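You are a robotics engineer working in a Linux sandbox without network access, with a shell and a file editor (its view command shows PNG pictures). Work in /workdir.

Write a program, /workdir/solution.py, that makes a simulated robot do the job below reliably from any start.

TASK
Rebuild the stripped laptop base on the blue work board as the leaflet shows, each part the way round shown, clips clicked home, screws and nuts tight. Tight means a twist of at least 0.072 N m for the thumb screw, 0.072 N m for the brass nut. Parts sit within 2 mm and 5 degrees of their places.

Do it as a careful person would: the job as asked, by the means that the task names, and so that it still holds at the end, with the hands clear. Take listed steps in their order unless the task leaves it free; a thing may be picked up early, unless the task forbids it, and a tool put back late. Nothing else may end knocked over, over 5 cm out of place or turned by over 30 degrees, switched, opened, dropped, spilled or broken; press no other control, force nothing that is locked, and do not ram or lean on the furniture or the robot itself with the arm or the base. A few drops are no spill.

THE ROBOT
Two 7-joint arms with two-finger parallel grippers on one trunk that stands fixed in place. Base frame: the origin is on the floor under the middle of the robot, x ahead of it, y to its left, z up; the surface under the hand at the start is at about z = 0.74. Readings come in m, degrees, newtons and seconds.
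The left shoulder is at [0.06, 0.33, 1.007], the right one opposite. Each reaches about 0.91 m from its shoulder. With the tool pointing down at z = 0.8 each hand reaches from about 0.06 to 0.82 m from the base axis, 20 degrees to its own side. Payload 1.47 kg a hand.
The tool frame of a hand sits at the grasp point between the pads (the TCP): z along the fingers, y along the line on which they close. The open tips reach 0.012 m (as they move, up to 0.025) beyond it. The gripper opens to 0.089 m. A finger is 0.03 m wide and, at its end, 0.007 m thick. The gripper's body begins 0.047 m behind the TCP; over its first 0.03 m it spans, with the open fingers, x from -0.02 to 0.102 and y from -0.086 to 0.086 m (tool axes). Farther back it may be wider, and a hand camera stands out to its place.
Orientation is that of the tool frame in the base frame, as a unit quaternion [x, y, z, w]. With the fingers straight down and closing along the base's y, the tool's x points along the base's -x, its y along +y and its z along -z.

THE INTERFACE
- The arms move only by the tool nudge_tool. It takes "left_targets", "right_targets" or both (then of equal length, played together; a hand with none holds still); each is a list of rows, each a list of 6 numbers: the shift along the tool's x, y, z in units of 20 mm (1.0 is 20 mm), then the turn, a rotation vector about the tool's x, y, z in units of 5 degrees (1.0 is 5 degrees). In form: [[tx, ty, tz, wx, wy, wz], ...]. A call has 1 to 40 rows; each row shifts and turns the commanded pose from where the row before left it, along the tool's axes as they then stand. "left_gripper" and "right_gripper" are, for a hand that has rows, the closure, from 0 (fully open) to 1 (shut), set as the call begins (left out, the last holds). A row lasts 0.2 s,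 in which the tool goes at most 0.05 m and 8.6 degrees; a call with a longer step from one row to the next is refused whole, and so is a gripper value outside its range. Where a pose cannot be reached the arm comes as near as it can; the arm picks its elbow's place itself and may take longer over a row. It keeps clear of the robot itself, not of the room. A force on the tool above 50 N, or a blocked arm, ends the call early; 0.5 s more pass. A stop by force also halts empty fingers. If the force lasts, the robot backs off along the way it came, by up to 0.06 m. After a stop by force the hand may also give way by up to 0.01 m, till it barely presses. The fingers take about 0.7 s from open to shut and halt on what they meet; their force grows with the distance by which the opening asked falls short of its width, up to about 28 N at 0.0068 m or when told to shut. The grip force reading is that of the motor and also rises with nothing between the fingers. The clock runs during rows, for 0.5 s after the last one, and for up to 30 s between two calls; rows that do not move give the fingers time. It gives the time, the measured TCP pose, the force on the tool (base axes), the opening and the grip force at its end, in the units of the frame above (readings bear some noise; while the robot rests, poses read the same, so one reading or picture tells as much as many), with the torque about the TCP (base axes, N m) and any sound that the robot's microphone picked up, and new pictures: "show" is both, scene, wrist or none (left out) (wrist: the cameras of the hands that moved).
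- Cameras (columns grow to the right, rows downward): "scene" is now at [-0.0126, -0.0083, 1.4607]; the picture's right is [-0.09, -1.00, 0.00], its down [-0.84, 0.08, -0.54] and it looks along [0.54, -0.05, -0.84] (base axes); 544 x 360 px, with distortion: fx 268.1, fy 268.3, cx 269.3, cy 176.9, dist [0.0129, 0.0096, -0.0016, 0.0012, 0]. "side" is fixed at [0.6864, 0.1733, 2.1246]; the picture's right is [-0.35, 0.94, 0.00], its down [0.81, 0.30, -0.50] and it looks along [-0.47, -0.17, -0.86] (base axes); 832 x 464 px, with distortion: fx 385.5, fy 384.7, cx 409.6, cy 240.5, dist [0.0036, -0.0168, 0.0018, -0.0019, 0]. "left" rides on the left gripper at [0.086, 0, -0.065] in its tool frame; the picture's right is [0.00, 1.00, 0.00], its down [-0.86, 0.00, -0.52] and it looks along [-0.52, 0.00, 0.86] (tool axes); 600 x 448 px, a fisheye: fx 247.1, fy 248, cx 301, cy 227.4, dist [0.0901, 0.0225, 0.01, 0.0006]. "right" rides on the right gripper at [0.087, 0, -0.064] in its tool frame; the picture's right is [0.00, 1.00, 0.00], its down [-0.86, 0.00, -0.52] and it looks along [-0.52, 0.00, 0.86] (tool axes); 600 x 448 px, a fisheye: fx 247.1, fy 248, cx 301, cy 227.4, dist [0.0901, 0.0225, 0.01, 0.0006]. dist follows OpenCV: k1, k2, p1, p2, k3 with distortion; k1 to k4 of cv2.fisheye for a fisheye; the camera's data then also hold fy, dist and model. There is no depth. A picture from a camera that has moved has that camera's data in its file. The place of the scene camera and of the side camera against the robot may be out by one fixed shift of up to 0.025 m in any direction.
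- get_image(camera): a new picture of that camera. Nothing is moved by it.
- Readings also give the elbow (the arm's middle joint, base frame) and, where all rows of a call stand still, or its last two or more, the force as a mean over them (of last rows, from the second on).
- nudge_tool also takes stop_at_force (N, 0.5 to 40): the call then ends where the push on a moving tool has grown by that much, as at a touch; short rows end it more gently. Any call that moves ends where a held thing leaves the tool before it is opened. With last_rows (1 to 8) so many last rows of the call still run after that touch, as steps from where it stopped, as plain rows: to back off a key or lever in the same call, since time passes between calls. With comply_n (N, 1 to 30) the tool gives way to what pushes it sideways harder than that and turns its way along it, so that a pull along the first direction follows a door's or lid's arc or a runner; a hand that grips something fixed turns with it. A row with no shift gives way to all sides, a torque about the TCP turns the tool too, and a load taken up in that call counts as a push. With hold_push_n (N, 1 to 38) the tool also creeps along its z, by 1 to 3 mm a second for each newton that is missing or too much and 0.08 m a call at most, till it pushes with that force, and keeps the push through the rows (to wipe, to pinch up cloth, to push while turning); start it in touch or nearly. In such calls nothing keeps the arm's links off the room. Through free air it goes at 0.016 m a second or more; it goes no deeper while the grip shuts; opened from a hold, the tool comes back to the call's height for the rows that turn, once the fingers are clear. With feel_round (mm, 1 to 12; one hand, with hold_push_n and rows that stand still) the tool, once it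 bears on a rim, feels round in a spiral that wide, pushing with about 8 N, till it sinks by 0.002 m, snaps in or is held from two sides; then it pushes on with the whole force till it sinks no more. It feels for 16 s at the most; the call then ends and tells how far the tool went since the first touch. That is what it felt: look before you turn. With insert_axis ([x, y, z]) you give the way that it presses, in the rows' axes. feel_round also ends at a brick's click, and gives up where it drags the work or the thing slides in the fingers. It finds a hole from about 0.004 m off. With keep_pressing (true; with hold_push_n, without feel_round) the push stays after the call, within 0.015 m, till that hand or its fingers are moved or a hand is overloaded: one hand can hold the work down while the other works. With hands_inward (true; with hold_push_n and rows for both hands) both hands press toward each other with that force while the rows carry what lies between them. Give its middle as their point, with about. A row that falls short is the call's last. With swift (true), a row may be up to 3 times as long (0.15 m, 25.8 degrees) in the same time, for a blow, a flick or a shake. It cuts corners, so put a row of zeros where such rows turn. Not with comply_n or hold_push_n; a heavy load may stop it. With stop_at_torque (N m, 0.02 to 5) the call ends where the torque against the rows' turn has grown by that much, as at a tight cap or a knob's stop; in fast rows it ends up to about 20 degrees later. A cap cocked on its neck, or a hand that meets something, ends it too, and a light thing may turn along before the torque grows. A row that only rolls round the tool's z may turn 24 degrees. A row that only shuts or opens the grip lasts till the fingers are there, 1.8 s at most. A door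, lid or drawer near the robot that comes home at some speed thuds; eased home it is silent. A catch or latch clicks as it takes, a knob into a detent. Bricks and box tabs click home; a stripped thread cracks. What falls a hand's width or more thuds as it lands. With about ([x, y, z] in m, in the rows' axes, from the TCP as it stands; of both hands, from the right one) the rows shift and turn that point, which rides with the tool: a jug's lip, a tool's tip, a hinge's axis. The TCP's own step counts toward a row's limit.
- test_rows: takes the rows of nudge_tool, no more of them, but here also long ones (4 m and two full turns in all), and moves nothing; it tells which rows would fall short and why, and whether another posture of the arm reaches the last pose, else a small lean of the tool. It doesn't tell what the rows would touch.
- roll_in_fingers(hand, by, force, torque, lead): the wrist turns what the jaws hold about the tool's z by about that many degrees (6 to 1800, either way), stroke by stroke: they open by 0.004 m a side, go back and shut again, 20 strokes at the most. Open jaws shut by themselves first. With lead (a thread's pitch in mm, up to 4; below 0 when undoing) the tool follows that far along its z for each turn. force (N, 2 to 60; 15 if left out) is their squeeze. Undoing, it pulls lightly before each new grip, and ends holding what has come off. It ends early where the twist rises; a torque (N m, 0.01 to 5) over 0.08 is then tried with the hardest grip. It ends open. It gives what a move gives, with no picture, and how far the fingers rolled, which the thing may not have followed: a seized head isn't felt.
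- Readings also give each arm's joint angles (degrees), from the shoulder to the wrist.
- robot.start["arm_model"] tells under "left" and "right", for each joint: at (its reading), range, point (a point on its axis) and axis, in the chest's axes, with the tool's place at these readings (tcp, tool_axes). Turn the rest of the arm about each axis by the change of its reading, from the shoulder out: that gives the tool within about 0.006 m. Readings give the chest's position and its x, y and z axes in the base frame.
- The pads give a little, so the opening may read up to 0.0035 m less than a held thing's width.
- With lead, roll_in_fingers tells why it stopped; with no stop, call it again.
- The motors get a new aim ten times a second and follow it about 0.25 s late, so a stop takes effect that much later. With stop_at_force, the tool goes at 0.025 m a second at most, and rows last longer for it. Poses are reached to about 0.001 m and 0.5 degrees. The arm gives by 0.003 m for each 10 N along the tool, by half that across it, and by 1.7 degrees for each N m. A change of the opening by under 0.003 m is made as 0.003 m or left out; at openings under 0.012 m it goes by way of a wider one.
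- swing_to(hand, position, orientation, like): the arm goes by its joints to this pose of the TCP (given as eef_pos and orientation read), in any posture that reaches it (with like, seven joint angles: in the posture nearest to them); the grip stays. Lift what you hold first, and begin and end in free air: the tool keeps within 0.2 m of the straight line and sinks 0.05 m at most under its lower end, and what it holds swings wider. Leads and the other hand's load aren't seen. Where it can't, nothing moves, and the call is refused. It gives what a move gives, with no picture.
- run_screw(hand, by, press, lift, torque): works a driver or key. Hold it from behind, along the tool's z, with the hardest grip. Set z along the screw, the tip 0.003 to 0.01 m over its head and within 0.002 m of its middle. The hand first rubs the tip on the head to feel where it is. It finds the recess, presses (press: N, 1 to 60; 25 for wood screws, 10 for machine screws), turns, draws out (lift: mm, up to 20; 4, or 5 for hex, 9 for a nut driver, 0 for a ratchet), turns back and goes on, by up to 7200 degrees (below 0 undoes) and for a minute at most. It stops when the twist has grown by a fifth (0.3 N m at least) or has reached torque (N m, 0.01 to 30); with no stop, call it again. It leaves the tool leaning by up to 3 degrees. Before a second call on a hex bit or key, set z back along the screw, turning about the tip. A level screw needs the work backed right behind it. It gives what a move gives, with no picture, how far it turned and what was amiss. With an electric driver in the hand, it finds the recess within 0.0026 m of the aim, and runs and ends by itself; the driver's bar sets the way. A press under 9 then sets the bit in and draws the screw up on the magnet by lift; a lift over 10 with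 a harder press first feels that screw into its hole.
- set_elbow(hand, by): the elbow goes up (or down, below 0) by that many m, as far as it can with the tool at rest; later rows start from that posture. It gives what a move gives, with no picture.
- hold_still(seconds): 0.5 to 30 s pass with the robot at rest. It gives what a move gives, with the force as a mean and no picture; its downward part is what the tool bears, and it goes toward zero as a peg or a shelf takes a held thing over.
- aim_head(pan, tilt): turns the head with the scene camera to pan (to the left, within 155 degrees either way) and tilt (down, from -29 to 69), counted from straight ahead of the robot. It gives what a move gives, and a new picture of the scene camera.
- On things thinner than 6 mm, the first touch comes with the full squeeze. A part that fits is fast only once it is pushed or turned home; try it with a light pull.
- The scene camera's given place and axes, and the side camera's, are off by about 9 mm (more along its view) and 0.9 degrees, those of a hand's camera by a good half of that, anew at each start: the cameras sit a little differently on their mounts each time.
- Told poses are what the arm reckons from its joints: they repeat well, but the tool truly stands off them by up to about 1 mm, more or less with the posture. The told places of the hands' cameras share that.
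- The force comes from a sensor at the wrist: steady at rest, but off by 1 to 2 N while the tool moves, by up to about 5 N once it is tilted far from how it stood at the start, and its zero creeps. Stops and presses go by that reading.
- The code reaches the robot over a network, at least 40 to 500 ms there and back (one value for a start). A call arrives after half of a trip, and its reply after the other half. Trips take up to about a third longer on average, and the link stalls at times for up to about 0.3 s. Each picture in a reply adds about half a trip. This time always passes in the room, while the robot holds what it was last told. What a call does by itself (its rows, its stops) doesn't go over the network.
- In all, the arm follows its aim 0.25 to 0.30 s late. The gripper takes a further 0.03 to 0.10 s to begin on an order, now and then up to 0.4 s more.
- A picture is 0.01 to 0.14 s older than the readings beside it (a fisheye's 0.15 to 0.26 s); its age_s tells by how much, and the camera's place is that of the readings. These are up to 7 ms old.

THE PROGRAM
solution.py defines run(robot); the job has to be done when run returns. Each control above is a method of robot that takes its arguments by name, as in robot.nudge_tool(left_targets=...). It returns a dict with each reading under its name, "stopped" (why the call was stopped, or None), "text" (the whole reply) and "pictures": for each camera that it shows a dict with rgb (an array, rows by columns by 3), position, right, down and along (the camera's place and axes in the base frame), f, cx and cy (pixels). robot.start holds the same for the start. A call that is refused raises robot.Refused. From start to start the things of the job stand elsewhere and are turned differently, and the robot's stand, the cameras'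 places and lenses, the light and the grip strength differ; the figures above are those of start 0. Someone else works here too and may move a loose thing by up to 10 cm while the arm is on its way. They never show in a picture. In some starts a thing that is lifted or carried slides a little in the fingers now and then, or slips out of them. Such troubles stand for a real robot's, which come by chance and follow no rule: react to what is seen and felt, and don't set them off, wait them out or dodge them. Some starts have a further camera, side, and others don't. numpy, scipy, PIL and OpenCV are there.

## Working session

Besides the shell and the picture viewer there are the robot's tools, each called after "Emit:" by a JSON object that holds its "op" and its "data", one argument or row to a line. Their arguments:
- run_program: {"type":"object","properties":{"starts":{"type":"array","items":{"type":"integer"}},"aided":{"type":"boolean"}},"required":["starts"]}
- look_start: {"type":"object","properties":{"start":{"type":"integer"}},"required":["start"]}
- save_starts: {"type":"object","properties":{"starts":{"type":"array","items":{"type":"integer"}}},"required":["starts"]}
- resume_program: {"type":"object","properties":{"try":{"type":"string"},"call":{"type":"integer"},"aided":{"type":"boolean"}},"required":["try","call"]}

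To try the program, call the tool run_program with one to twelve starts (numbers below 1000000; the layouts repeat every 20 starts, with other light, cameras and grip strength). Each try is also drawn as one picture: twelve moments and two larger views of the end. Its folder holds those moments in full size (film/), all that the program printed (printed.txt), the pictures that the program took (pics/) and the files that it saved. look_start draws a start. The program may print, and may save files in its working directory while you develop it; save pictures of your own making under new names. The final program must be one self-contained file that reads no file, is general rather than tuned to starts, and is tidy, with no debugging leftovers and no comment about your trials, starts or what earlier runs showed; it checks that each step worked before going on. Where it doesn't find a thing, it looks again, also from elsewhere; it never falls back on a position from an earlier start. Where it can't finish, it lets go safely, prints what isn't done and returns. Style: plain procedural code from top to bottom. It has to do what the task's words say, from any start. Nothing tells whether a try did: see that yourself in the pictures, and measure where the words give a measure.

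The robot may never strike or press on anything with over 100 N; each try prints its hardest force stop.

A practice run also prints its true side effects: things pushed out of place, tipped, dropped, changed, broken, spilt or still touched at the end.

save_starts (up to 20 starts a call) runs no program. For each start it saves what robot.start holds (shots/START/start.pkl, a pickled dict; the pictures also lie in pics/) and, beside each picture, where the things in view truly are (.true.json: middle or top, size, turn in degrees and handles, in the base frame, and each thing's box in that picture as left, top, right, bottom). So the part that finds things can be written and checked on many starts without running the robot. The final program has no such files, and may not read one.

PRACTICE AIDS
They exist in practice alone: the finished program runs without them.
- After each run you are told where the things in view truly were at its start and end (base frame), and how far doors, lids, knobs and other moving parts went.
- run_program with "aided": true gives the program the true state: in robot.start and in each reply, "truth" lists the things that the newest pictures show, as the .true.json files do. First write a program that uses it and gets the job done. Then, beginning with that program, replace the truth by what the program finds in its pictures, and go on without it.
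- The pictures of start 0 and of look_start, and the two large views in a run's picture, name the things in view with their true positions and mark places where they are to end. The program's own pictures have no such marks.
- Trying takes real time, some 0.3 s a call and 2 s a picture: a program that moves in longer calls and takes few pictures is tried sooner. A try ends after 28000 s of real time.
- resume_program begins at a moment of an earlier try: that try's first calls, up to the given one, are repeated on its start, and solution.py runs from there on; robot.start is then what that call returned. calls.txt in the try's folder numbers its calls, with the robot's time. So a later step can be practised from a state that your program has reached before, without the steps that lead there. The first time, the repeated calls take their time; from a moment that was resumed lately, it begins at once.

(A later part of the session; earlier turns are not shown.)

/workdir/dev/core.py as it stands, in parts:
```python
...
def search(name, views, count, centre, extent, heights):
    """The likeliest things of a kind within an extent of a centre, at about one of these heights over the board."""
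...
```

```bash
cd /workdir/dev; python - <<'EOF'
import re,glob
for d in sorted(glob.glob('/workdir/runs/01[3-5]_*')):
    T={int(t.split()[0].lstrip('#')):t for t in open(d+'/replies.txt').read().split('\n#') if t.strip()}
    calls=[int(l.split()[0]) for l in open(d+'/log.txt') if ' offered ' in l][1::2]
    for c in calls:
        taker=re.search(r"'camera': '(\w+)'",T[c])[1]; u=T[c-1]; giver='left' if taker=='right' else 'right'
        g=lambda h,k:[round(float(x)*(1000 if k=='eef_pos' else 1)) for x in re.search(h+'_'+k+r': \[(.*?)\]',u)[1].split(',')]
        print(d[-12:].replace('_start','_'),'taker',taker[0],g(taker,'eef_pos'),g(taker,'joint angles'),'giver',g(giver,'joint angles'))
EOF
```

```text
013_101 taker l [412, -151, 842] [89, 32, -49, 122, 112, 54, -128] giver [31, -1, -28, 149, 53, 45, 50]
013_102 taker r [560, 144, 838] [36, 40, -2, 95, 84, 44, -121] giver [28, 24, -28, 117, 58, 57, 52]
013_102 taker r [562, 143, 840] [2, 48, 42, 98, 51, 23, -109] giver [0, 22, 2, 118, 47, 50, 58]
013_109 taker l [512, 269, 843] [28, 30, -48, 121, 71, 87, -148] giver [81, 55, -52, 87, 88, 58, 86]
014_120 taker l [461, 219, 842] [90, -72, -101, 140, -25, 40, -82] giver [77, 36, -36, 107, 79, 42, 79]
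014_120 taker r [462, 93, 841] [150, -62, -113, 127, -28, 3, -52] giver [14, 7, -3, 139, 58, 42, 54]
014_122 taker r [560, 154, 845] [61, 46, -36, 93, 98, 60, -117] giver [-27, 24, 31, 120, 34, 43, 66]
014_122 taker r [560, 148, 849] [172, -56, -124, 100, 25, 16, -91] giver [-24, 24, 28, 119, 36, 44, 64]
014_122 taker r [560, 142, 838] [55, 43, -28, 95, 96, 56, -121] giver [-44, 31, 50, 121, 19, 39, 76]
014_122 taker r [561, 143, 840] [5, 46, 38, 97, 56, 25, -112] giver [-40, 29, 45, 121, 24, 40, 73]
014_124 taker l [410, -102, 843] [152, -56, -114, 136, -27, -7, -48] giver [17, -1, -5, 149, 59, 41, 52]
014_129 taker r [509, 138, 837] [61, 37, -30, 107, 100, 55, -126] giver [6, 14, -3, 129, 52, 48, 54]
014_129 taker l [510, 269, 843] [32, 31, -52, 122, 73, 89, -150] giver [46, 41, 0, 91, 51, 32, 95]
014_132 taker r [430, -74, 938] [25, 14, -24, 141, 94, 94, -154] giver [25, 15, -12, 139, 104, 86, -154]
014_132 taker l [430, 73, 940] [100, -92, -100, 148, -3, 22, -98] giver [-13, 16, 28, 139, 99, 77, -155]
014_132 taker l [429, 74, 939] [100, -92, -100, 148, -2, 22, -98] giver [-13, 16, 28, 139, 99, 77, -155]
014_132 taker l [430, 74, 938] [99, -93, -101, 149, -3, 21, -98] giver [-13, 16, 28, 138, 99, 77, -155]
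014_133 taker l [429, 71, 938] [99, -98, -103, 148, -17, 22, -88] giver [-2, 46, 15, 123, -84, -78, 10]
014_133 taker l [429, 71, 940] [123, -82, -112, 117, -150, -38, 50] giver [24, 45, -12, 122, -73, -94, 15]
014_133 taker l [409, 218, 842] [8, 5, -18, 145, 64, 66, -148] giver [30, 26, 24, 119, 50, 15, 92]
014_135 taker r [559, -278, 841] [18, 34, -38, 110, 70, 86, -145] giver [42, 49, 0, 77, 45, 37, 100]
014_136 taker r [560, 95, 840] [35, 36, -7, 101, 84, 49, -124] giver [37, 26, -32, 116, 63, 57, 54]
014_136 taker r [560, 94, 839] [63, 44, -43, 102, 100, 66, -124] giver [51, 32, -48, 116, 70, 64, 51]
015_120 taker r [460, 94, 842] [149, -63, -113, 128, -28, 2, -52] giver [43, 9, -32, 138, 62, 46, 52]
015_122 taker r [562, 142, 840] [54, 43, -26, 95, 96, 56, -121] giver [-8, 22, 11, 119, 44, 48, 60]
015_124 taker l [430, 65, 904] [6, 19, -3, 140, 94, 90, -159] giver [-1, 15, 16, 139, 101, 80, -155]
015_124 taker l [430, 69, 902] [26, 21, -25, 140, 97, 97, -158] giver [-7, 16, 21, 139, 100, 79, -155]
015_128 taker l [510, -112, 847] [3, 36, 37, 110, 70, 28, -123] giver [44, 18, -38, 128, 63, 54, 51]
015_132 taker r [509, -228, 841] [13, 21, -24, 125, 67, 73, -144] giver [41, 37, 3, 98, 52, 30, 91]
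015_134 taker r [510, -278, 838] [96, -61, -106, 127, -6, 47, -99] giver [54, 43, -11, 88, 58, 36, 93]
015_134 taker l [510, -153, 838] [5, 65, 41, 70, -154, -33, 89] giver [38, 18, -38, 128, 60, 56, 48]
015_134 taker r [511, -277, 841] [-6, 51, -19, 94, -115, -82, 30] giver [26, 45, 26, 92, 20, 23, 114]
015_134 taker l [430, 71, 939] [123, -83, -112, 117, -150, -38, 51] giver [73, 29, -62, 140, 115, 106, -148]
015_136 taker l [430, 67, 971] [10, 8, -8, 141, 93, 91, -150] giver [23, 45, -12, 122, -73, -94, 15]
015_136 taker r [431, -68, 968] [34, 9, -32, 142, 94, 92, -149] giver [0, 15, 14, 139, 101, 81, -155]
015_136 taker l [431, 65, 971] [19, 8, -16, 142, 94, 91, -150] giver [11, 15, 3, 139, 102, 83, -154]
015_136 taker l [430, 57, 904] [106, -85, -103, 146, 23, 22, -123] giver [-50, 94, 78, 113, -169, -27, 68]
```

```bash
cd /workdir/dev; grep -E " (edge|TWIST|sweep|rolled) " ../runs/015_start120/log.txt | sed -E 's/ +/ /g; s/\[ /[/g' | cut -c1-125 | sed -n '1,3p;12,40p'; echo; grep -E " (edge|TWIST|sweep|rolled) " ../runs/015_start122/log.txt | sed -E 's/ +/ /g; s/\[ /[/g' | cut -c1-125 | tail -12
```

```text
 108 p027 245.1 sweep 9 184 271
 112 p027 260.6 edge 87.37 [-0.07 -0.18 -0.02] 12.40 [2. 0.5 -0.4] [0.02 -0.07 -0.01]
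 114 p027 268.8 edge 87.22 [-0.66 -0.79 -0.42] 12.00 [0. -0.4 -0.6] [-0.01 -0.09 -0.01]
 132 p027 338.6 edge 86.56 [-0.72 -1.67 -0.43] 12.00 [-0.6 2.8 -0.3] [0.11 0.03 -0.03]
 134 p027 346.1 edge 86.59 [-1.02 -1.47 -0.06] 12.40 [-0.6 4.6 0. ] [0.07 -0.03 -0.03]
 136 p027 355.3 edge 82.00 [-1.48 -2.21 -0.47] 12.00 [-1. 1.9 -0.3] [0.04 -0.06 -0.07]
 138 p027 363.5 edge 63.66 [-0.48 -1.14 -0.29] 12.00 [-0.4 -0.8 0.4] [0. -0.02 -0.01]
 140 p027 372.0 edge 86.71 [0.67 -0.66 -0.14] 12.00 [0.8 -0.5 -0.2] [-0.01 -0.09 0.01]
 142 p027 380.9 edge 86.84 [0.86 -0.44 0.35] 12.40 [0.4 -1. -0.1] [-0.04 -0.08 0.05]
 144 p027 389.4 edge 86.70 [0.27 -0.96 0.09] 12.40 [0.3 -0.5 -0.2] [-0.02 -0.05 0.02]
 146 p027 398.8 edge 86.81 [0.06 -1.04 0.04] 12.40 [-0.8 0.1 -0.2] [0. -0.03 0.03]
 148 p027 407.8 edge 86.67 [-0.13 -1.36 0.2 ] 12.40 [-2.4 2.2 0.3] [0.02 0.02 0.03]
 150 p027 415.9 edge 87.03 [-0.16 -1.31 0.14] 12.40 [-1.7 1. -0.1] [0.02 0.01 0.03]
 152 p027 424.1 edge 86.78 [-0.24 -1.44 -0.4 ] 12.40 [-2.7 2. -0.2] [0.05 0.02 0.03]
 154 p027 432.2 edge 86.89 [-0.65 -1.63 -0.25] 12.40 [-2.7 1.5 0. ] [0.02 0.03 0.03]
 156 p027 437.8 edge 4.75 [2.73 -4. 3.28] 10.00 [-0.2 0.6 1.1] [-0.02 -0.02 0. ]
 162 p027 444.9 TWIST [0. -0.05 2. 2.09 1. 0.75]
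 170 p027 460.1 sweep 9 184 271
 174 p027 474.4 edge 27.34 [-0.29 0.14 0.4 ] 12.00 [0.3 0.1 0.1] [-0.02 -0.05 -0.02]
 176 p027 479.2 edge 28.78 [0.17 -0.55 -0.24] 12.00 [-0.3 0.1 0.3] [-0.01 -0.05 -0.02]
 182 p027 486.5 TWIST [1. 0.68 8. 7.78 4. 2.93]

 107 p022 257.3 edge 86.94 [-1.29 -1.36 0.44] 12.00 [-1.4 2.8 0.3] [0.08 -0.04 -0.02]
 109 p022 264.7 edge 86.68 [-1.28 -1.49 0.74] 12.00 [-1.1 3. 1.8] [0.07 0. 0. ]
 111 p022 272.1 edge 86.56 [-1.37 -1.71 0.07] 12.00 [0.6 3.8 -0.3] [0. -0.07 0.02]
 113 p022 279.4 edge 86.45 [-1.66 -1.73 0.76] 12.40 [0.3 4.1 0.3] [0.04 -0.03 0.04]
 115 p022 286.2 edge 21.31 [0.49 -6.13 3.16] 9.60 [0.6 0.5 1. ] [-0.09 0.05 0. ]
 121 p022 293.4 TWIST [0. 0.05 0. 0.04 0. 0.23]
 129 p022 308.9 sweep 9 181 268
 133 p022 323.8 edge 23.25 [-0.42 0.07 -0.44] 12.00 [0.6 0.6 -0.7] [-0.05 0.01 -0.01]
 135 p022 331.5 edge 86.49 [0.34 -0.43 0. ] 12.00 [0.4 -0.7 -0.4] [-0.09 0. 0.01]
 137 p022 338.3 edge 29.92 [0.02 -0.03 -0.3 ] 12.00 [-0.3 0.6 -0.8] [-0.1 0.01 0. ]
 139 p022 343.4 edge 32.57 [0.11 -0.16 -0.2 ] 12.40 [0.4 0.8 -0.8] [-0.05 0.03 -0.02]
 145 p022 350.6 TWIST [2. 2.17 7. 6.51 7. 6.33]
```

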